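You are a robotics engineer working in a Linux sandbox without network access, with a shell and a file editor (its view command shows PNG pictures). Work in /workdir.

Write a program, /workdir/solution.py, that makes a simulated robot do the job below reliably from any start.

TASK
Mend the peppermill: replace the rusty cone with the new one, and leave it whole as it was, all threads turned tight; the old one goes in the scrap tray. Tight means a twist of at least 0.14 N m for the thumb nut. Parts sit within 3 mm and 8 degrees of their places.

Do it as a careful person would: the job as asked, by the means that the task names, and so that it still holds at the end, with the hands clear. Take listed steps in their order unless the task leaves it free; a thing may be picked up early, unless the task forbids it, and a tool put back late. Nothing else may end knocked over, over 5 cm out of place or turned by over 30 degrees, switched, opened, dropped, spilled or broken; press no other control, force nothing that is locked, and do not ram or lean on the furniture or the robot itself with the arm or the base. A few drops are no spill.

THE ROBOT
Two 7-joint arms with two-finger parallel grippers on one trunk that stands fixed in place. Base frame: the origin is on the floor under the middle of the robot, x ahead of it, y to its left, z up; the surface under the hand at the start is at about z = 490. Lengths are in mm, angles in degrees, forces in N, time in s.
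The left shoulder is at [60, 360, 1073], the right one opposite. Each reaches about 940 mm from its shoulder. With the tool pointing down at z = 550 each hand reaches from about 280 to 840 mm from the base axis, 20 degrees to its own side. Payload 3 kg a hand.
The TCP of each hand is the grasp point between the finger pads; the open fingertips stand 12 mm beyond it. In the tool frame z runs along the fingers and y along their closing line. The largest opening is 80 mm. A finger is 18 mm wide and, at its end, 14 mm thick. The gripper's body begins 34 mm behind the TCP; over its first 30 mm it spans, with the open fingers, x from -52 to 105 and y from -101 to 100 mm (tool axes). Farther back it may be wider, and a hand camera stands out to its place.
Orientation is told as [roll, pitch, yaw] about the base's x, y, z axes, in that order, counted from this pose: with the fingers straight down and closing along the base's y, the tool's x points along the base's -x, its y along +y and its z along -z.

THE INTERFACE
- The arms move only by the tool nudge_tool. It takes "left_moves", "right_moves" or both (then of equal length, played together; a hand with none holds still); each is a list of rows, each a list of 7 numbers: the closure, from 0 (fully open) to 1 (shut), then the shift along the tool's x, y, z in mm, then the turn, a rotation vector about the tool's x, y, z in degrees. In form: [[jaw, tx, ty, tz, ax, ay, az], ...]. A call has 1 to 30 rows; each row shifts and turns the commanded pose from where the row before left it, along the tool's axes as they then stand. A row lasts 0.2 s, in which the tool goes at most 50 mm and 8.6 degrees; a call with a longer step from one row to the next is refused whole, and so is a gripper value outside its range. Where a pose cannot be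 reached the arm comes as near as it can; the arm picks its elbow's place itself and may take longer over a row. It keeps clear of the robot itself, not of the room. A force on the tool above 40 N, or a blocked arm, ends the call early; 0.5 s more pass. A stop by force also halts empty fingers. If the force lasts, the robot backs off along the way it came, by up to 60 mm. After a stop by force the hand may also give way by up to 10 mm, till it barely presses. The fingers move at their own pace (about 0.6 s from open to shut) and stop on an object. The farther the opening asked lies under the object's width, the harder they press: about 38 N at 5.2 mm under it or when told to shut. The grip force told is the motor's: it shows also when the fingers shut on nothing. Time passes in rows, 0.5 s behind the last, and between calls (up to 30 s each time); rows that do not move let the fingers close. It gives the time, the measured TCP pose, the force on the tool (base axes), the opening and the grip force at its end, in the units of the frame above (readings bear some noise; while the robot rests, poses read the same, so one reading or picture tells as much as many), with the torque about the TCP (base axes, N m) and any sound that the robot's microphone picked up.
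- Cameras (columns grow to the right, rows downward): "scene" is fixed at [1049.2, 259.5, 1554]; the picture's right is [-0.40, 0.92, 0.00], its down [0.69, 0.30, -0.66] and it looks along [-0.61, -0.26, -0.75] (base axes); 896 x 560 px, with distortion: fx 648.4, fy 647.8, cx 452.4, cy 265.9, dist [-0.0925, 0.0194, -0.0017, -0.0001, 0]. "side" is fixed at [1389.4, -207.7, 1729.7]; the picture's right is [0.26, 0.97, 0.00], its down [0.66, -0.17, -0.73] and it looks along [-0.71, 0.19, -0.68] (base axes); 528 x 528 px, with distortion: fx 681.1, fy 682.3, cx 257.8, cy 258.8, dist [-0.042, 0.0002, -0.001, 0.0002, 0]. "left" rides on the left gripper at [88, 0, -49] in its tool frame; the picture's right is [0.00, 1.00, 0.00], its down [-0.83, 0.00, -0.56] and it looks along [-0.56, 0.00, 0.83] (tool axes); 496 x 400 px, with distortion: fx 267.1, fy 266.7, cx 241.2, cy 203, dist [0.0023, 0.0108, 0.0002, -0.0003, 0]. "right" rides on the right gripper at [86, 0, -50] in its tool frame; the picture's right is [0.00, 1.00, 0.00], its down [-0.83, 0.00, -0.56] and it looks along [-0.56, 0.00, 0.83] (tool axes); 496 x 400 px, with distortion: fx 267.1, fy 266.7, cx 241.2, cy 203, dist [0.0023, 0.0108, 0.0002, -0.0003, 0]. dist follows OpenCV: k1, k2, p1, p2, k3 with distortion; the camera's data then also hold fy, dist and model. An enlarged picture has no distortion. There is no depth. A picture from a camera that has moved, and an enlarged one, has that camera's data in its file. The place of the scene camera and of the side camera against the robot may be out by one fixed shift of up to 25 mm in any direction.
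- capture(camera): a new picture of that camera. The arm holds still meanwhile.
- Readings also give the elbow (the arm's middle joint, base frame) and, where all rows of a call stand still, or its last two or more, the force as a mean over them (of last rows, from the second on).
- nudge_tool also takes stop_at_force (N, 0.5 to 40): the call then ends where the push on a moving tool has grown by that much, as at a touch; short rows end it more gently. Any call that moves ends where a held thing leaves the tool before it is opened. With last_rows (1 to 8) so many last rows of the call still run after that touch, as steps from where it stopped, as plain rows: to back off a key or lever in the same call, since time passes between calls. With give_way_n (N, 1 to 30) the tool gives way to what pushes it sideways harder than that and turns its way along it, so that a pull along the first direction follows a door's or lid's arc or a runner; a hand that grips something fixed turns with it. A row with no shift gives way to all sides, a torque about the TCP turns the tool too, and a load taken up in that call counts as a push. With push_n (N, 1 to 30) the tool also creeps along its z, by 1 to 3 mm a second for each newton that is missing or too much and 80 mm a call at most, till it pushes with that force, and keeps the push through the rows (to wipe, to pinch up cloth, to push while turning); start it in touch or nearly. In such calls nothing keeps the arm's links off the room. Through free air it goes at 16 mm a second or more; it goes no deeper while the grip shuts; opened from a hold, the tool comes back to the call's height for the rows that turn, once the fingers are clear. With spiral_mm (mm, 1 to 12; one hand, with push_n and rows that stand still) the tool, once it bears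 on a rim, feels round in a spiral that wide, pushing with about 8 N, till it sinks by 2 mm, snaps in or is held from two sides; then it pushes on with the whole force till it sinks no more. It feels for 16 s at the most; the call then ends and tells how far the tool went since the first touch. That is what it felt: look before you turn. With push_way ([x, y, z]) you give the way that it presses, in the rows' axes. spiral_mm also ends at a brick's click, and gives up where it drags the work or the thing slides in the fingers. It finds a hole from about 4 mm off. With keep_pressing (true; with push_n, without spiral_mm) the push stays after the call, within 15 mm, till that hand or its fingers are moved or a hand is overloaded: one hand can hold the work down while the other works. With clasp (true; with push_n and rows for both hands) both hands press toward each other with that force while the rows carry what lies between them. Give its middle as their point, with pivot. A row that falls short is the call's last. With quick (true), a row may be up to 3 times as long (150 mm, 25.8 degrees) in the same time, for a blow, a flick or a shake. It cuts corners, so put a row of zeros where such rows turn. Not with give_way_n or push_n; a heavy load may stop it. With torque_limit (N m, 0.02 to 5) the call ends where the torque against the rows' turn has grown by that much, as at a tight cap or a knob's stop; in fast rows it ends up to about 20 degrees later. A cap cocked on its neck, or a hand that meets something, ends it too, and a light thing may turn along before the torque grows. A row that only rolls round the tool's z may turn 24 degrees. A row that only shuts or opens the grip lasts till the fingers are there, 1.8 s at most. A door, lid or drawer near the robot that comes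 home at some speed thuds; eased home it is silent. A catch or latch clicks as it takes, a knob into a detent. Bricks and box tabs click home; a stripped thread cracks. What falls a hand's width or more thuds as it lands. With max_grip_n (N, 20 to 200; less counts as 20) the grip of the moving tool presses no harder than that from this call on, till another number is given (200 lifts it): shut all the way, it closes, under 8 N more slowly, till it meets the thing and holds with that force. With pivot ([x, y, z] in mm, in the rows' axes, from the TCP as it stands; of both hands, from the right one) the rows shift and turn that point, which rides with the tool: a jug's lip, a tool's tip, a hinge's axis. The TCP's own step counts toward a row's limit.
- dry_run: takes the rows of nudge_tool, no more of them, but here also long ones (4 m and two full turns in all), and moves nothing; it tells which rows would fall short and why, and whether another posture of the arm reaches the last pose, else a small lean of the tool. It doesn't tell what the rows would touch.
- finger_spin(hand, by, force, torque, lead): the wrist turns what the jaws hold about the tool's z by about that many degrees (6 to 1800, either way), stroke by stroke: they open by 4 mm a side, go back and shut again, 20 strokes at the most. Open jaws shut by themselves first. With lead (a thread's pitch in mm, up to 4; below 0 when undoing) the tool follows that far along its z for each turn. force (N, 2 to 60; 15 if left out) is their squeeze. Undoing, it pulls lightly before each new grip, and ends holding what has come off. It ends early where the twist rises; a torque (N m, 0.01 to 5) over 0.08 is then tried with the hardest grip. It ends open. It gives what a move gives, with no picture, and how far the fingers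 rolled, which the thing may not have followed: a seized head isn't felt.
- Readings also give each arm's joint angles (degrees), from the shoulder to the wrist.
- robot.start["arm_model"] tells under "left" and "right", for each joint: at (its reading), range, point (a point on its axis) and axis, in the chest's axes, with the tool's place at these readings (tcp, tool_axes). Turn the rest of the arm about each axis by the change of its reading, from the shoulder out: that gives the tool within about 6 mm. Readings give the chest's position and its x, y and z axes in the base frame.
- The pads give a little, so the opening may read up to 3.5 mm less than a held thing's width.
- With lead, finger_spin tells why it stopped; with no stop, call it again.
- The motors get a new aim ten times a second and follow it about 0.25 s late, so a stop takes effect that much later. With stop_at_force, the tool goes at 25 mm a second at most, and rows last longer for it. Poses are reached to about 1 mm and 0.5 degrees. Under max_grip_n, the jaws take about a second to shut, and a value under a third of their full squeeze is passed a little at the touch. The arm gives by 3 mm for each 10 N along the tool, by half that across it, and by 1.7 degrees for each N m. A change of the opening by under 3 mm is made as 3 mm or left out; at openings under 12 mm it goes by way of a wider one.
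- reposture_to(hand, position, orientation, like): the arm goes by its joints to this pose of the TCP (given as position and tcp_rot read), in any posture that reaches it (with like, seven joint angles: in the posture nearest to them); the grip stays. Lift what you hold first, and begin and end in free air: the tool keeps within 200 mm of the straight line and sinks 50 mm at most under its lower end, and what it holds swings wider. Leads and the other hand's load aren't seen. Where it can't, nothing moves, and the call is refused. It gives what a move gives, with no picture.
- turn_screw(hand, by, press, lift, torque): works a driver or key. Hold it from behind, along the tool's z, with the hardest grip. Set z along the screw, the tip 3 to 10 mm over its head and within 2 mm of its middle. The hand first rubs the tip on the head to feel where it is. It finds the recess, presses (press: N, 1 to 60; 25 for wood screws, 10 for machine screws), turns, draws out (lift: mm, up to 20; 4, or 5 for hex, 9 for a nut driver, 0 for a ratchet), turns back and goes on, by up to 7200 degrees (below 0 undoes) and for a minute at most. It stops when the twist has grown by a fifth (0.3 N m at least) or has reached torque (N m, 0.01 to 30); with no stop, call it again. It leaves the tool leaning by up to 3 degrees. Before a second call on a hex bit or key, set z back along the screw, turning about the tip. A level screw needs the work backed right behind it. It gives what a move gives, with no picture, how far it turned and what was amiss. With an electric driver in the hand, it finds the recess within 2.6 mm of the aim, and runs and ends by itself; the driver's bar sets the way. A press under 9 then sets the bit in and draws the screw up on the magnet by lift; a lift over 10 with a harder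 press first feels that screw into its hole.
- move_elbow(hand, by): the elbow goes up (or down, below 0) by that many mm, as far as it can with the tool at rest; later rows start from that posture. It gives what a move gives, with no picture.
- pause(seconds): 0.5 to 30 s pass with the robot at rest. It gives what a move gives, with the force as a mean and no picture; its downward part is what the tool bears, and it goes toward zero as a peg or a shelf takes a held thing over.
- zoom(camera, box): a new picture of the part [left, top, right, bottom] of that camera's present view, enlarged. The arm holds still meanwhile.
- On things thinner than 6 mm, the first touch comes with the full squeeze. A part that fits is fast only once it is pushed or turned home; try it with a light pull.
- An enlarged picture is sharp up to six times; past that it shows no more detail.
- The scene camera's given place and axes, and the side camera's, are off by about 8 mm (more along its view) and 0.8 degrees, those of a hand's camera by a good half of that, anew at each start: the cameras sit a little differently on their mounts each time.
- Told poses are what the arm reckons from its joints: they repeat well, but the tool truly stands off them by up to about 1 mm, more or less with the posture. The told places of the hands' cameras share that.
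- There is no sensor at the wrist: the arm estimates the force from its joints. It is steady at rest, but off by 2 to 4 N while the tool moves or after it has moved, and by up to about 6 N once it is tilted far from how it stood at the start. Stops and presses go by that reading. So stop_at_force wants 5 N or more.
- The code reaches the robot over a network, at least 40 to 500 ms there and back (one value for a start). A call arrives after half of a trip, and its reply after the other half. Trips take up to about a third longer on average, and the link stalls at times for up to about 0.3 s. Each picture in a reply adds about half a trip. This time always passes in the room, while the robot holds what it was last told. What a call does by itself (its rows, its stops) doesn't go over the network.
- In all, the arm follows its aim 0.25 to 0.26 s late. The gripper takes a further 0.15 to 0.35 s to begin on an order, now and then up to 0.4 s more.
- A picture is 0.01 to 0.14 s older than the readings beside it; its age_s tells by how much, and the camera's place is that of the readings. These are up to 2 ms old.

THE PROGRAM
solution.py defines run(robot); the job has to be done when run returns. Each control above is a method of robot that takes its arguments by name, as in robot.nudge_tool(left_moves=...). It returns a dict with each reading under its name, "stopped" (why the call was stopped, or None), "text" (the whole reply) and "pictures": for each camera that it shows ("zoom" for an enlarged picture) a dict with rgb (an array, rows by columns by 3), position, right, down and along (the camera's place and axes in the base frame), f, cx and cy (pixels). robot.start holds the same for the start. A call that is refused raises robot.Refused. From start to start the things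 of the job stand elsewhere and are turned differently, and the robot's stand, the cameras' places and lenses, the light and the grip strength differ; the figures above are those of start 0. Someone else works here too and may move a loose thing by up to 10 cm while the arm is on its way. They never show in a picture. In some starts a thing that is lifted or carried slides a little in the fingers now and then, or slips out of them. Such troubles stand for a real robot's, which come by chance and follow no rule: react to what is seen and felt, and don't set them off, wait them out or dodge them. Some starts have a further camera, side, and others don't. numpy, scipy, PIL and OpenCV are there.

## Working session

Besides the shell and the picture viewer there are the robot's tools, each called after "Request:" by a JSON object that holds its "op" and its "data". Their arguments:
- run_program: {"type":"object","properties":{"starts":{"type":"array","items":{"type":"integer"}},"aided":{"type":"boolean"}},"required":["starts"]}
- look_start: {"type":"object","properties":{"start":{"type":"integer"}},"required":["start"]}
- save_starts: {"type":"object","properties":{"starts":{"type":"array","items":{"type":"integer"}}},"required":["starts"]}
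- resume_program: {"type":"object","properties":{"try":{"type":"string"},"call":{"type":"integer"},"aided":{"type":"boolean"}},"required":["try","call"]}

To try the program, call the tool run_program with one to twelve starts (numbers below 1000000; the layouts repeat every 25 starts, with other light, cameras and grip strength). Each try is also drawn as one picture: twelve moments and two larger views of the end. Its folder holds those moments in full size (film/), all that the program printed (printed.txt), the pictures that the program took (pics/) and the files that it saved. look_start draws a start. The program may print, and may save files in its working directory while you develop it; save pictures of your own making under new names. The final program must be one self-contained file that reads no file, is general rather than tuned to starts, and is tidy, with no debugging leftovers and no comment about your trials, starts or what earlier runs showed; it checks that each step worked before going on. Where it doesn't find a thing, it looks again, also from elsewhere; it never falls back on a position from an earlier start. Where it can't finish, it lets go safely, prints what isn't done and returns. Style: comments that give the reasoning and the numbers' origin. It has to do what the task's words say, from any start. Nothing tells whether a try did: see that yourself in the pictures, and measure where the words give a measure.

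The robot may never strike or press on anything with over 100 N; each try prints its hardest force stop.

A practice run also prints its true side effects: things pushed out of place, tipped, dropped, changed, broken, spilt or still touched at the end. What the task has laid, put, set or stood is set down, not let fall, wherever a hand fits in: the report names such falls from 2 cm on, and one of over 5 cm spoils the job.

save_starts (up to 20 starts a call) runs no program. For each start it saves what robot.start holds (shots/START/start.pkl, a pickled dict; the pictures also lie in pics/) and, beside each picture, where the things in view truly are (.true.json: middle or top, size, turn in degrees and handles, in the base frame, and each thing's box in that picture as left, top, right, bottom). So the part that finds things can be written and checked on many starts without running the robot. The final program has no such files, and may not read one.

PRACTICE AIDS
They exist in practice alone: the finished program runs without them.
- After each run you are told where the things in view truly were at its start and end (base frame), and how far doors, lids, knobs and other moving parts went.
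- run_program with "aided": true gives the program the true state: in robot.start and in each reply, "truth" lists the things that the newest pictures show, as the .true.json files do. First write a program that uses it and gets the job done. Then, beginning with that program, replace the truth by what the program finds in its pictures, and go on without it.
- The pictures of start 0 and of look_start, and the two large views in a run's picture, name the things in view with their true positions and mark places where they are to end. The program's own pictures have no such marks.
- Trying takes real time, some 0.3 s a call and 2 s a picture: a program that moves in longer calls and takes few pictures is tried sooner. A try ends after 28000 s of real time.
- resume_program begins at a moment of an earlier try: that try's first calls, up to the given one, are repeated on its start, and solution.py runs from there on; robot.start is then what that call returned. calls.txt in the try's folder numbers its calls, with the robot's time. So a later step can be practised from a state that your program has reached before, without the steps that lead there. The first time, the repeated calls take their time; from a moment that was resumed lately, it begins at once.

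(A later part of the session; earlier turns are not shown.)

```bash
cd /workdir && wc -l src/*.py && cat src/f_job.py
```

```text
  187 src/a_geometry.py
   76 src/b2_parts.py
   74 src/b_models.py
  302 src/c_vision.py
  120 src/d_arm.py
  465 src/e_eyes.py
  720 src/f_job.py
 1944 total


# ------------------------------------------------------------------------------------- handling

HOVER = 55.0     # the TCP's height over a grip for the last look
ROOM = 14.0      # how much wider than a part the fingers open to take it or let it go
STROKE = 300.0   # the last joint runs through 328 degrees


def width_at(part, pose, grasp):
    return part.span(inv(grasp) @ pose)[1]


class Handler(Bench):
    """Taking parts and putting them down. After a Setback each step goes on from what is so."""

    def __init__(self, robot):
        super().__init__(robot)
        self.other = Arm(robot, 'right')
        self.yaws = {}   # how each part sat on the spindle at first
        self.failed = []   # the grasps that were tried in vain since the last good one

    def insist(self, step, *arguments):
        for _ in range(10):
            try:
                return step(*arguments)
            except Setback as setback:
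                print(f'Trying again: {setback}.')
        raise Failure('ten attempts failed')

    # ----- choosing a grasp

    def grasps(self, part, pose, yaw=None):
        """Tool poses that hold an upright part, those nearest to this yaw of the tool first."""
        yaw = self.arm.coordinates(self.arm.aim)[3] if yaw is None else yaw
        for lean in (0, 10, -10, 20, -20) if part.shape is CONE else (0,):
            poses = [pose @ shift(z=part.grip) @ turn(z=skew) @ turn(y=lean) @ DOWN
                     for skew in part.skews]
            if part is not crank:
                poses.sort(key=lambda grasp: abs(self.arm.coordinates(grasp)[3] - yaw))
            yield from poses

    def over_spindle(self, part, grasp):
        """From a grasp of the seated part, the pose in which its foot is 5 mm over the tip."""
        return shift(z=SPINDLE_TIP + 5 - part.seat) @ grasp

    def seating(self, part, hold, exact=False):
        """The tool pose that seats a part held like this, turned as it was if that can be."""
        for yaw in sorted(range(0, 1 if exact else 360, part.period), key=lambda a: abs(wrap(a))):
            pose = self.mill @ shift(z=part.seat) @ turn(z=self.yaws[part] + yaw) @ inv(hold)
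            if self.arm.reaches(pose) and self.arm.reaches(self.over_spindle(part, pose)):
                return pose
        return None

    def fits(self, grasp, opening):
        """Whether the arm reaches a grasp and can come to it along the fingers."""
        return all(self.arm.reaches(pose) and self.clearance(pose, opening, load=False) > 0.3
                   for pose in (grasp @ shift(z=-back) for back in (0, 25, HOVER)))

    def opening_for(self, part, pose, grasp):
        """How far the fingers open for a grasp, less far where it is cramped; 0 if neither fits."""
        width = width_at(part, pose, grasp)
        return next((width + room for room in (ROOM, 6) if self.fits(grasp, width + room)), 0)

    def untried(self, pose):
        return all(apart(pose, old) > 10 or abs(pose - old)[:3, :3].max() > 0.3
                   for old in self.failed)

    def feasible(self, part, pose, grasps):
        """Those of the grasps that the hand can take, and that are unlike the failed ones."""
        return (grasp for grasp in grasps if self.untried(grasp) and part.clears(inv(grasp) @ pose)
                and self.opening_for(part, pose, grasp))

    def proper_grasp(self, part, pose):
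        """A grasp of a standing part from which it is seated, if it can be as it sat; or None."""
        if tilt(pose) > LEVEL:
            return None
        # The nut is taken with the hand wound up for its first turn.
        wound = self.arm.middle_yaw(self.mill[:3, 3]) + STROKE / 2
        grasps = self.feasible(part, pose, self.grasps(part, pose, wound if part is nut else None))
        if part in (bridge, wheel, crank):
            return min(grasps, default=None, key=lambda grasp: [
                self.seating(part, inv(grasp) @ pose, exact) is None for exact in (True, False)])
        return next(grasps, None)

    def makeshift_grasp(self, part, pose):
        """Any grasp across a shank or bar of a part that lies tilted or cramped; or None.

        The hand leans toward the part's top as far as there is room, which makes it easier to
        stand the part up. From 100 degrees between the two on, the right hand has to help anyway.
        """
        # The pads hold a shank that lies 20 degrees askew, and the stubby nut however it lies.
        askews = range(-80, 81, 20) if part is nut else (0, 20, -20)
        choices = []
        for point, skews in part.handles:
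            for skew, lean, askew in itertools.product(skews, range(-180, 180, 8), askews):
                grasp = pose @ shift(*point) @ turn(z=skew) @ turn(y=lean) @ DOWN @ turn(x=askew)
                slant = tilt(grasp @ DOWN)
                cost = min(abs(lean), 100) + 0.3 * slant + 3 * abs(askew)
                # Up to 14 mm higher the very fingertips still pinch it.
                choices += [(cost + rise**3 / 20, shift(z=rise) @ grasp)
                            for rise in (0, 3, 6, 8, 10, 12, 14) if slant < 50]
        choices.sort(key=lambda choice: choice[0])
        centred = (grasp @ shift(y=part.span(inv(grasp) @ pose)[0]) for _, grasp in choices)
        return next(self.feasible(part, pose, centred), None)

    # ----- taking

    def close_on(self, part, pose, grasp):
        """Come down around the part, shut the fingers and check that they hold it."""
        opening = self.arm.asked
        self.move(grasp @ shift(z=-28))
        # A touch on the last 3 mm is only the fingertips meeting what the part lies on.
        if self.arm.feel(grasp, 7.0) and (inv(self.arm.aim) @ grasp)[2, 3] > 3:
            self.move(grasp @ shift(z=-HOVER))
            raise Setback(f'the fingers met something at the {part.name}')
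        self.arm.play([grasp] * 2)
        self.arm.grip(0.0)
        # The pads give, and more so at their very tips.
        if not -5.5 < self.arm.opening - width_at(part, pose, grasp) < 3:
            self.arm.grip(opening)
            self.move(grasp @ shift(z=-HOVER))
            raise Setback(f'the fingers did not close on the {part.name}')
        self.note_hold(part, pose)

    def note_hold(self, part, pose):
        for known in self.stack, self.loose, self.lost:
            known.pop(part, None)
        self.held, self.hold, self.grip_width = part, inv(self.arm.pose) @ pose, self.arm.opening
        self.hold[1, 3] -= part.span(self.hold)[0]   # the pads draw it onto their middle plane
        self.makeshift = False

    def lift(self, goal):
        """Draw the held part up to the goal, and tell whether it came.

        If it binds, or the fingers have caught the mill, it is left where it was: a pull of 13 N
        would lift the whole mill.
        """
        start = self.arm.aim
        stopped = self.arm.feel(goal, 10.0)
        self.check_fingers()
        if stopped:
            self.arm.feel(start, 10.0)
            self.let_go()
        return not stopped

    def take_off(self, part):
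        """Lift a part off the spindle."""
        for _ in range(2):
            pose = self.place(part)
            grasp = next((g for g in self.grasps(part, pose) if self.arm.reaches(g)
                          and self.arm.reaches(self.over_spindle(part, g))), None)
            if grasp is None:
                raise Failure(f'the {part.name} is out of reach')
            self.arm.asked = width_at(part, pose, grasp) + ROOM
            self.travel(self.arm.within_reach(shift(z=LOOK_HEIGHT - part.seat - part.grip) @ grasp))
            self.see_mill()
            if part is crank:
                self.see_crank()
            change = self.place(part) @ inv(pose)
            if abs(bearing(change[:3, 0])) < 10:
                break
        seat = self.stack[part]
        self.close_on(part, self.place(part), change @ grasp)
        if not self.lift(self.over_spindle(part, self.arm.aim)):
            self.stack[part] = seat
            raise Setback(f'the {part.name} binds on the spindle')

    def drag(self, part, pose):
        """Draw a cramped part 60 mm into the open under the shut fingertips, if there is a way."""
        points, others = apply(pose, part.shape.points), self.things(but=[part, BOARD])

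        def room(step, things):
            return min(shape.gap(apply(inv(at), points + step + [0, 0, 3])).min()
                       for shape, at in things)

        steps = [step for step in (60 * turn(z=way)[:3, 0] for way in ALL_ROUND)
                 if all(room(share * step, self.things(but=[part])) > 0 for share in (0.3, 0.6, 1))]
        # The palm needs 110 mm of room at most; beyond that, nearer to the robot is better.
        steps.sort(key=lambda step: apart(shift(*step) @ pose, shift(*self.arm.shoulder)) / 4
                   - min(room(step, others), 110))
        for lean, step, (handle, _), yaw in itertools.product((0, -20, 20, 40), steps[:6],
                                                              part.handles, ALL_ROUND):
            x, y, _ = apply(pose, handle)
            top = points[np.hypot(*(points[:, :2] - [x, y]).T) < 18, 2].max()
            touch = shift(x, y, top + 7) @ turn(z=yaw) @ turn(y=lean) @ DOWN @ shift(z=-12)
            if self.untried(touch) and all(self.fits(shift(*(share * step)) @ touch, 0)
                                           for share in (0, 0.5, 1)):
                self.arm.asked = 0.0
                self.travel(touch @ shift(z=-HOVER))
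                self.move(touch @ shift(z=-10))
                del self.loose[part]
                self.lost[part] = shift(*step / 2) @ pose
                self.failed.append(touch)
                if self.arm.feel(shift(z=-20) @ touch, 6.0, 10.0):
                    # Another millimetre makes 3 N, and the pads grip better than the table does.
                    self.move(shift(z=-1) @ self.arm.aim)
                    self.arm.feel(shift(*step) @ self.arm.aim, 10.0)
                self.move(self.arm.aim @ shift(z=-HOVER))
                return True
        return False

    def pick_up(self, part):
        """Take a part from where it lies, after a last look from close by."""
        for _ in range(8):
            just_found = part in self.lost
            if just_found:
                self.find_lost(part)
            if part not in self.loose:
                return
            pose = self.loose[part]
            proper = self.proper_grasp(part, pose)
            grasp = self.makeshift_grasp(part, pose) if proper is None else proper
            if (grasp is None or len(self.failed) % 3 == 2) and self.drag(part, pose):
                continue
            if grasp is None and not self.failed:
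                raise Failure(f'the hand cannot get at the {part.name}')
            if grasp is None:   # only the grasps that have failed before are left
                self.failed = []
                continue
            self.arm.asked = self.opening_for(part, pose, grasp)
            self.travel(grasp @ shift(z=-HOVER))
            seen = self.see_close(part, pose, 12)
            # The mill may hide a part from here that the search has just seen from elsewhere.
            if seen is None and not (just_found and apart(pose, self.mill) < 150):
                self.lost[part] = pose
                continue
            self.loose[part] = seen = pose if seen is None else seen
            if apart(seen, pose) < 4 and abs(bearing((seen @ inv(pose))[:3, 0])) < 5:
                # Unless the grasp succeeds, the fingers may have pushed the part anywhere.
                self.failed.append(grasp)
                self.lost[part] = seen
                self.close_on(part, seen, seen @ inv(pose) @ grasp)
                if not self.lift(self.arm.aim @ shift(z=-28)):
                    self.lost[part] = seen
                    raise Setback(f'the {part.name} did not come free')
                self.makeshift, self.failed = proper is None, []
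                return
        raise Setback(f'the {part.name} did not stay where it was seen')

    # ----- putting down

    def lower(self, goal, beyond=6.0):
        """Go down till the load meets something. Returns how far over the goal that was."""
        stopped = self.arm.feel(shift(z=-beyond) @ goal, 6.0, 10.0)
        self.check_fingers()
        return self.arm.pose[2, 3] - goal[2, 3] if stopped else -math.inf

    def let_go(self):
        self.held = None
        self.arm.grip(self.grip_width + ROOM)
        self.move(self.arm.within_reach(shift(z=HOVER) @ self.arm.aim, 0))

    def footing(self, part):
        """How the held part is to meet a level top: as upright as the hand allows.

        Set on the edge of its foot and let go, it rocks upright. A cone's weight lies 13 mm over a
        foot of 17 mm radius, so it does so from up to 51 degrees; the others are about as steady.
        From a steeper lean it tips onto its side, and is then taken again from nearer its top.
        """
        axis = np.cross(inv(self.hold)[:3, 2], [0, 0, -1])
        poses = []
        for lean in range(0, 181, 3):
            pose = turn(*(lean * axis / max(np.linalg.norm(axis), 1e-9)))
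            pose = shift(z=-apply(pose, part.shape.points)[:, 2].min()) @ pose
            grasp = pose @ inv(self.hold)
            if tilt(grasp @ DOWN) < 48 and apply(grasp, PALM.points)[:, 2].min() > 2:
                poses.append(pose)
        heights = [apply(pose, part.shape.middle)[2] for pose in poses]
        for pose, height in zip(poses, heights):
            if tilt(pose) < 40 or height < min(heights) + 15:   # nothing is stood on end to topple
                return pose
        raise Failure(f'the {part.name} cannot be laid down')

    def free_place(self, part, footing):
        """Where to set the held part down like this, with room to take it again.

        Returns the tool's pose for that, and the pose in which the part will settle.
        """
        now = bearing((self.arm.aim @ self.hold @ inv(footing))[:3, 0])
        others = self.things(but=[BOARD])
        for spot, swing in itertools.product(self.spots, (0, 45, -45, 90, -90, 135, -135, 180)):
            place = shift(*spot, self.table()) @ turn(z=now + swing)
            points, settled = apply(place @ footing, part.shape.points), place @ part.rest
            goal = place @ footing @ inv(self.hold)
            # If the part has slid up between the fingers, their tips meet the table first.
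            tips = apply(goal, [(x, y, 12) for x in (-9, 9) for y in (-40, 40)])[:, 2].min()
            goal = shift(z=max(self.table() + 1 - tips, 0)) @ goal
            if (self.bare(points).min() > 25 and self.arm.slack(goal) > 40
                    and all(shape.gap(apply(inv(at), points)).min() > 50 for shape, at in others)
< truncated lines 300-415 >
...         self.take_off(part)
            self.makeshift |= tilt(self.hold @ DOWN) > 25
            if not self.makeshift:
                return
            self.renew_hold()
            self.set_on_table(part)
        raise Failure(f'the {part.name} cannot be set upright')

    def park(self, part):
        self.take(part)
        self.renew_hold()
        self.set_on_table(part)

    def scrap(self):
        """Stand the rusty cone in the tray."""
        try:
            self.take(old_cone)
        except Failure:
            if self.in_tray(old_cone):
                return   # it has slipped into the tray, to where the hand does not fit in
            raise
        if tray in self.loose:
            self.travel(self.arm.within_reach(shift(z=90) @ self.tray_goal(), 0))
            seen = self.see_close(tray, self.loose[tray], 15)
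            if seen is None:
                self.lost[tray] = self.loose[tray]
            else:
                self.loose[tray] = seen
        if tray in self.lost:
            self.search(tray, self.lost[tray], fallen=False)
        self.see_hold()
        self.set_in_tray()

    def set_in_tray(self):
        goal = self.tray_goal()
        self.travel(shift(z=30) @ goal)
        stopped = self.arm.feel(shift(z=10) @ goal, 6.0)
        self.check_fingers()
        if stopped or abs(self.lower(goal)) > 5.9:
            self.move(shift(z=40) @ self.arm.aim)
            raise Setback('the rusty cone did not meet the floor of the tray')
        pose = shift(*(self.arm.pose @ self.hold)[:2, 3], self.loose[tray][2, 3] + TRAY_FLOOR)
        self.let_go()
        seen = self.see_close(old_cone, pose, 12)
        if seen is None:
            self.lost[old_cone] = pose
            raise Setback('the rusty cone was not seen in the tray')
        self.loose[old_cone] = seen

    def tray_goal(self):
        """The tool pose that stands the held cone in the tray, as near its middle as can be."""
        middle = self.loose[tray] @ shift(z=TRAY_FLOOR)
        outward = bearing(middle[:3, 3] - self.arm.shoulder)
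        now = bearing((self.arm.aim @ self.hold)[:3, 0])
        # The floor of 83 x 103 mm leaves the skirt 25 and 35 mm to each side.
        places = list(itertools.product((0, 15, -15), (0, 25, -25)))
        for lean, place in itertools.product((0, 8, 16), places):
            foot = apply(middle, [*place, 16.7 * math.sin(math.radians(lean))])
            for way, swing in itertools.product((0, 40, -40) if lean else (0,),
                                                sorted(range(-180, 180, 20), key=abs)):
                goal = (shift(*foot) @ turn(z=outward + way) @ turn(y=-lean)
                        @ turn(z=now + swing - outward - way) @ inv(self.hold))
                if self.arm.slack(goal) > 8 and self.fits(goal, self.grip_width + ROOM):
                    return goal
        raise Failure('the hand cannot get at the tray')

    def put_on(self, part):
        """Thread a part onto the spindle and lower it to its seat."""
        self.take(part)
        if part is new_cone:   # it is round, so it goes in turned as it is
            self.yaws[part] = bearing((inv(self.mill) @ self.arm.aim @ self.hold)[:3, 0])
        over = self.over_spindle(part, self.aim_at_seat(part))
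        self.travel(self.arm.within_reach(shift(z=8) @ over, 0))
        self.see_mill()
        self.see_hold()
        goal = self.aim_at_seat(part)
        over = self.over_spindle(part, goal)
        self.move(over)
        self.arm.play([self.arm.aim] * 3)
        # The arm is good to a millimetre and a bore has 0.3 mm of play. The chamfers make up the
        # rest: the arm gives 1 mm sideways to 7 N, which takes about twice that push on them. That
        # holds for the tip, and again 12 mm lower, where the spindle thickens under its thread.
        stopped = self.arm.feel(shift(z=-20) @ over, 14.0, 10.0)
        stopped = stopped or self.arm.feel(shift(z=5) @ goal, 9.0)
        self.check_fingers()
        rise = self.arm.pose[2, 3] - goal[2, 3] if stopped else self.lower(goal)
        if rise > 2.5 or rise < -6:
            self.heed(self.arm.feel(over, 10.0))
            self.miss(f'the {part.name} did not go down to its seat')
        yaw = bearing((inv(self.mill) @ goal @ self.hold)[:3, 0])
        self.stack[part] = shift(z=part.seat) @ turn(z=yaw)
        self.let_go()

    def miss(self, reason):
        """After every second miss the part is taken anew: it may not be held as it seems."""
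        self.misses += 1
        self.makeshift = self.misses % 2 == 0
        raise Setback(reason)

    def aim_at_seat(self, part):
        goal = self.seating(part, self.hold)
        if goal is None:
            raise Failure(f'the {part.name} cannot be brought to its seat')
        return goal

    # ----- the nut

    def around_nut(self, rise, swing):
        """The tool on the spindle's axis, swung from the middle of the last joint's range.

        With each stroke the mill creeps by as much as the hand is off its axis. So the hand leans
        up to a millimetre toward where the mill first stood, which keeps it there.
        """
        back = np.clip((self.first_place - self.mill)[:2, 3] / 2, -0.8, 0.8)
        point = self.mill[:3, 3] + [*back, nut.seat + nut.grip + rise]
        return tool(point, self.arm.middle_yaw(point) + swing)

    def roll(self, angle, rise=0.0, **options):
        """Turn the hand about its own axis, rising evenly; above zero undoes the nut."""
        count = max(math.ceil(abs(angle) / 23), 1)
        return self.arm.play([shift(z=rise * share) @ self.arm.aim @ turn(z=-angle * share)
                              for share in np.arange(1, count + 1) / count], **options)

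    def twist(self, angle, extra=0.0):
        """Turn the nut, following its thread. A jam ends the turn before it can drag the mill."""
        lead = angle / 360 * PITCH
        self.stack[nut] = shift(z=lead) @ self.stack[nut]
        return self.roll(angle, lead + extra, torque_limit=0.45 if angle > 0 else 0.3)

    def grip_nut(self, swing):
        """Wind the open hand to swing, renew the nut's rise, and shut the fingers on it."""
        self.arm.grip(NUT_WIDTH + ROOM)
        if apart(self.arm.aim, self.mill) > 3 or self.arm.aim[2, 3] > self.place(nut)[2, 3] + 30:
            self.travel(self.arm.within_reach(self.around_nut(70, swing)))
            self.see_mill()
            self.move(self.around_nut(30, swing))
            self.heed(self.arm.feel(self.around_nut(self.rise(), swing), 7.0))
        else:
            self.heed(self.roll(self.arm.coordinates(self.around_nut(0, swing))[3]
                                - self.arm.coordinates(self.arm.aim)[3]))
        self.move(self.around_nut(self.rise(), swing))
        self.idle_torques.append(self.arm.torque[2])
        self.move(self.around_nut(self.see_nut(), swing))
        self.idle_torques.append(self.arm.torque[2])
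        self.arm.grip(0.0)
        if abs(self.arm.opening - NUT_WIDTH) > 2.5:
            self.arm.grip(NUT_WIDTH + ROOM)
            raise Setback('the fingers did not close on the thumb nut')

    def unscrew(self):
        """Undo the nut stroke by stroke, and lift it off as soon as a light pull finds it free."""
        for _ in range(16):
            self.grip_nut(-STROKE / 2)
            hold = inv(self.arm.pose) @ self.place(nut)
            # Near the thread's end the hand runs ahead of it, to keep the free nut off the tip.
            ahead = 0.8 if self.rise() > THREAD - 2.5 else 0.0
            self.twist(STROKE, ahead)
            low = self.arm.aim
            if ahead and not self.arm.feel(shift(z=8) @ low, 6.0, 10.0):
                self.note_hold(nut, self.arm.pose @ hold)
                self.grip_width = NUT_WIDTH
                self.check_fingers()
                self.move(self.arm.within_reach(shift(z=5) @ self.arm.aim, 0))
                return
            if ahead:
                self.move(shift(z=-ahead) @ low)
        raise Failure('the thumb nut does not come off')

    def start_nut(self):
        """Set the nut on the spindle's tip and give it its first turn."""
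        self.take(nut)
        self.travel(self.arm.within_reach(self.around_nut(25, STROKE / 2), 0))
        self.see_mill()
        self.see_hold()
        turned = self.around_nut(0, STROKE / 2) @ self.hold
        axis = shift(*self.mill[:3, 3]) @ shift(z=SPINDLE_TIP) @ turn(z=bearing(turned[:3, 0]))
        goal = axis @ inv(self.hold)
        self.move(shift(z=5) @ goal)
        self.arm.play([self.arm.aim] * 3)
        if abs(self.lower(goal)) > 4:
            self.move(shift(z=20) @ goal)
            self.miss('the thumb nut did not meet the spindle')
        # Another millimetre keeps it pressed on the tip with about 3 N.
        axis[2, 3] += self.arm.aim[2, 3] - goal[2, 3] - 1.0
        self.arm.play([axis @ shift(z=-angle / 360 * PITCH) @ turn(z=-angle) @ inv(self.hold)
                       for angle in np.linspace(0, STROKE, 39)[1:]], torque_limit=0.3)
        self.check_fingers()
        self.held, self.stack[nut] = None, shift(z=nut.seat + THREAD - 1)

    def screw_down(self):
        """Run the nut down to a third of a turn short of its seat."""
        if nut in self.lost:
            self.find_lost(nut)
        if nut not in self.stack:
            self.start_nut()
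        for _ in range(14):
            self.grip_nut(STROKE / 2)
            left = self.rise() / PITCH * 360
            if left < 170:
                break
            # As long as the thread may not have caught, the hand presses lightly.
            press = 1.0 if self.rise() > THREAD - 0.7 else 0.0
            if self.twist(-min(STROKE, left - 120), -press) and left < 360:
                break   # it has met its seat a little early
        else:
            raise Failure('the thumb nut does not run down its thread')
        self.arm.grip(NUT_WIDTH + ROOM)

    def tighten(self):
        """Turn the nut on in small steps till the pads slip on it.

        They do so at 0.2 to 0.35 N m, which is tight and overdoes nothing. One reading is good to
        0.08 N m, hence the mean of eight, taken against the readings with open fingers.
        """
        self.grip_nut(STROKE / 2)
        # Pressed down by 2 mm, about 7 N, the mill holds more twist before it turns along.
        self.move(shift(z=-2) @ self.arm.aim)
        torques, yaw = [0.0] * 7, bearing(self.mill[:3, 0])
        for _ in range(int(STROKE / 10)):
            self.heed(self.roll(-10, -0.1))
            torques.append(self.arm.torque[2] - np.mean(self.idle_torques))
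            if torques[-1] > TIGHT / 2:
                self.see_mill()
            # The mill turns along only from 0.3 N m on, so that tells as much.
            dragged = wrap(yaw - bearing(self.mill[:3, 0])) > 6
            tight = dragged or np.mean(torques[-8:]) > 1.15 * TIGHT
            if tight:
                break
        self.arm.grip(NUT_WIDTH + ROOM)
        self.move(shift(z=40) @ self.arm.aim)
        if not tight:
            raise Setback('the thumb nut is not tight')

    def crank_offset(self):
        """Look at the mill from above. Returns how far the crank is turned from how it was."""
        self.travel(self.vantage(self.mill[:3, 3], LOOK_HEIGHT + 15))
        self.see_mill()
        self.see_crank()
        return wrap(bearing(self.stack[crank][:3, 0]) - self.yaws[crank])

    def set_crank(self):
        """Nudge the crank back to how it was, with the fingers astride its arm."""
        for _ in range(3):
            offset = self.crank_offset()
            if abs(offset) < 2.5:
                return
            path = [self.mill @ turn(z=self.yaws[crank] + a) @ shift(35, 0, crank.seat + 14)
                    for a in np.linspace(offset, 0, 2 + int(abs(offset) / 4))]
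            # Leaning the hand 6 degrees gains 20 mm of reach.
            choices = [[pose @ turn(x=lean) @ turn(z=swing) @ DOWN for pose in path]
                       for lean in (0, 6, -6) for swing in (0, 180)]
            poses = next((poses for poses in choices if all(map(self.arm.reaches, poses))), None)
            if poses is None:
                return
            self.arm.asked = 28.0
            self.move(self.arm.within_reach(shift(z=60) @ poses[0], 0), shift(z=20) @ poses[0])
            self.heed(self.arm.feel(poses[0], 7.0))
            self.arm.grip(14.5)   # the arm is 12.7 mm wide
            self.heed(self.arm.play(poses + poses[-1:] * 2))
            self.arm.grip(28.0)
            self.move(self.arm.within_reach(shift(z=60) @ self.arm.aim, 0))

    def fasten(self):
        """Screw the nut on tight, with the crank where it was.

        The nut may take the crank along as it seats. The crank still turns under the tight nut,
        so it is then turned back, and the nut is tried once more.
        """
        self.insist(self.screw_down)
        for _ in range(3):
            self.insist(self.tighten)
            if abs(self.insist(self.crank_offset)) < 4:
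                return
            self.insist(self.set_crank)
        raise Failure('the crank does not stay in its place')

    # ----- the whole

    def plan(self):
        """The steps in their order, each as its wording, its method and the method's arguments."""
        return [('find the mill', self.calibrate),
                ('find the tray and the new cone', self.take_stock),
                *((f'take off the {part.name}', self.park, part)
                  for part in (nut, crank, wheel, bridge)),
                ('put the rusty cone in the tray', self.scrap),
                *((f'put on the {part.name}', self.put_on, part)
                  for part in (new_cone, bridge, wheel, crank)),
                ('screw the thumb nut on tight', self.fasten)]

    def withdraw(self):
        """Lay down what is still held, and take the open hand up and back to where it began."""
        with contextlib.suppress(Failure):
            self.insist(self.unload)
        if self.held:   # there is no free place, so it is set on whatever is below
            self.arm.feel(shift(z=self.table() - self.arm.aim[2, 3]) @ self.arm.aim)
        self.arm.grip(min(self.arm.opening + ROOM, 80.0))
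        rise = max(self.home[2, 3] - self.arm.aim[2, 3], 0)
        self.arm.move(shift(z=min(rise, HOVER)) @ self.arm.aim,
                      self.arm.within_reach(shift(z=rise) @ self.arm.aim), self.home)


def run(robot):
    mender = Mender(robot)
    steps = mender.plan()
    try:
        # The right hand waits out of the left arm's way.
        mender.other.move(tool((400, -560, mender.other.aim[2, 3]), 0))
        while steps:
            mender.insist(*steps[0][1:])
            del steps[0]
        print('The mill is mended.')
    except (Failure, robot.Refused) as reason:
        print(f'Stopped: {reason}. Not done: {", ".join(step[0] for step in steps)}.')
    with contextlib.suppress(robot.Refused):
        mender.withdraw()
```

```bash
cd /workdir && sed -n 296,420p src/f_job.py
```

```text
        raise Failure(f'there is no room for the {part.name}')

    def set_on_table(self, part):
        """Stand the held part on bare table near the mill."""
        # The two palms get past each other only if the hands come from nearly opposite sides.
        if tilt(self.hold @ DOWN) > 140 and self.arm is not self.other and self.turn_over(part):
            return
        goal, settled = self.free_place(part, self.footing(part))
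        # The last 50 mm are felt for, in case something has been put there.
        self.travel(shift(z=50) @ goal)
        stopped = self.arm.feel(shift(z=10) @ goal, 6.0)
        self.check_fingers()
        # A part that meets the table aslant rights itself in the fingers and comes down farther.
        # The fingertips stay a millimetre off the table, or they would scrape it as they open.
        beyond = np.clip(self.clearance(goal, self.grip_width, load=False) - 1, 0, 25)
        if stopped or self.lower(goal, beyond) > 8:
            self.spots = [spot for spot in self.spots if apart(shift(*spot), settled) > 40]
            self.move(shift(z=30) @ self.arm.aim)
            raise Setback(f'the {part.name} did not meet the table where it should')
        if self.makeshift:   # it may rock or roll when let go
            self.lost[part] = settled
        else:
            self.loose[part] = settled
        self.let_go()

    def unload(self):
        if self.held:
            self.set_on_table(self.held)

    def turn_over(self, part):
        """Pass a part that is held from below to the right hand, which stands it on the table."""
        left, right, home = self.arm, self.other, self.other.aim
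        middle = np.array([self.mill[0, 3] - 200, 0, self.table() + 230])
        # The left hand swings inward till the part's top faces the right hand.
        yaw, lean = min(itertools.product((90, -90), range(0, 91, 5)),
                        key=lambda a: (tool(middle, a[0], (-a[1], 0)) @ self.hold)[1, 2])
        self.travel(tool(middle, yaw))
        self.move(tool(middle, yaw, (-lean, 0)))
        self.renew_hold()
        pose = left.pose @ self.hold
        in_the_way = Shape(4.0, *finger_blocks(left.opening), *PALM.pieces)
        grasps = (pose @ shift(x, y, max(z, 11)) @ turn(z=skew) @ DOWN
                  for (x, y, z), skews in part.handles for skew in skews)
        grasp = max((g for g in grasps if right.reaches(g) and part.clears(inv(g) @ pose)),
                    key=lambda g: min(6, in_the_way.gap(apply(
                        inv(left.pose) @ g, hand_points(width_at(part, pose, g)))).min()),
                    default=None)
        if grasp is None:
            return False
        right.asked = width_at(part, pose, grasp) + ROOM
        try:
            if right.move(grasp @ shift(z=-120), grasp @ shift(z=-35)) or right.feel(grasp, 7.0):
                right.move(grasp @ shift(z=-120))
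                return False
            right.grip(0.0)
            self.held = None
            left.grip(self.grip_width + ROOM)
            left.move(left.aim @ shift(z=-60), tool(middle + [0, 430, 100], 0))
            self.arm = right
            self.note_hold(part, pose)
            self.grip_width, self.makeshift = part.span(self.hold)[1], True
            self.move(tool(middle, right.coordinates(right.aim)[3]))
            self.insist(self.unload)
            return True
        finally:
            self.arm = left
            right.move(shift(z=max(middle[2] - right.aim[2, 3], 0)) @ right.aim, home)

    def renew_hold(self):
        """For laying a part down the reckoned hold will do, if the camera cannot make it out."""
        with contextlib.suppress(Setback):
            self.see_hold()


# ------------------------------------------------------------------------------------------ job

TIGHT = 0.14   # N m


class Mender(Handler):
    """The steps of the job."""

    def __init__(self, robot):
        super().__init__(robot)
        self.home = self.arm.aim
        self.first_place = None   # the mill's pose before it was touched
        self.misses = 0   # how often a part did not go onto the spindle
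        self.idle_torques = []   # what the arm reads about the spindle with nothing in its fingers

    def take_stock(self):
        """Note how bridge and crank stand, and find the board, the tray and the new cone."""
        self.stack = {part: shift(z=part.seat) for part in (old_cone, wheel, nut)}
        _, pose = self.see_on_spindle(self.see_mill(), bridge, (0, 90), [0])
        self.mill = self.mill @ turn(z=90 * round(bearing(pose[:3, 0]) / 90))
        self.stack[bridge] = shift(z=bridge.seat)
        self.first_place = self.mill
        self.see_crank()
        self.yaws = {part: bearing(pose[:3, 0]) for part, pose in self.stack.items()}
        self.survey()
        self.search(tray, shift(y=-150) @ self.mill, fallen=False)
        self.search(new_cone, shift(y=150) @ self.mill, fallen=False)

    def take(self, part):
        """Get a part into the fingers, upright, from wherever it is."""
        for _ in range(6):
            if part in self.lost or part in self.loose:
                self.pick_up(part)
            if part is nut and part in self.stack:
                self.unscrew()
            elif part in self.stack:
                self.take_off(part)
            self.makeshift |= tilt(self.hold @ DOWN) > 25
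            if not self.makeshift:
                return
            self.renew_hold()
            self.set_on_table(part)
        raise Failure(f'the {part.name} cannot be set upright')

    def park(self, part):
        self.take(part)
        self.renew_hold()
        self.set_on_table(part)

    def scrap(self):
        """Stand the rusty cone in the tray."""
```

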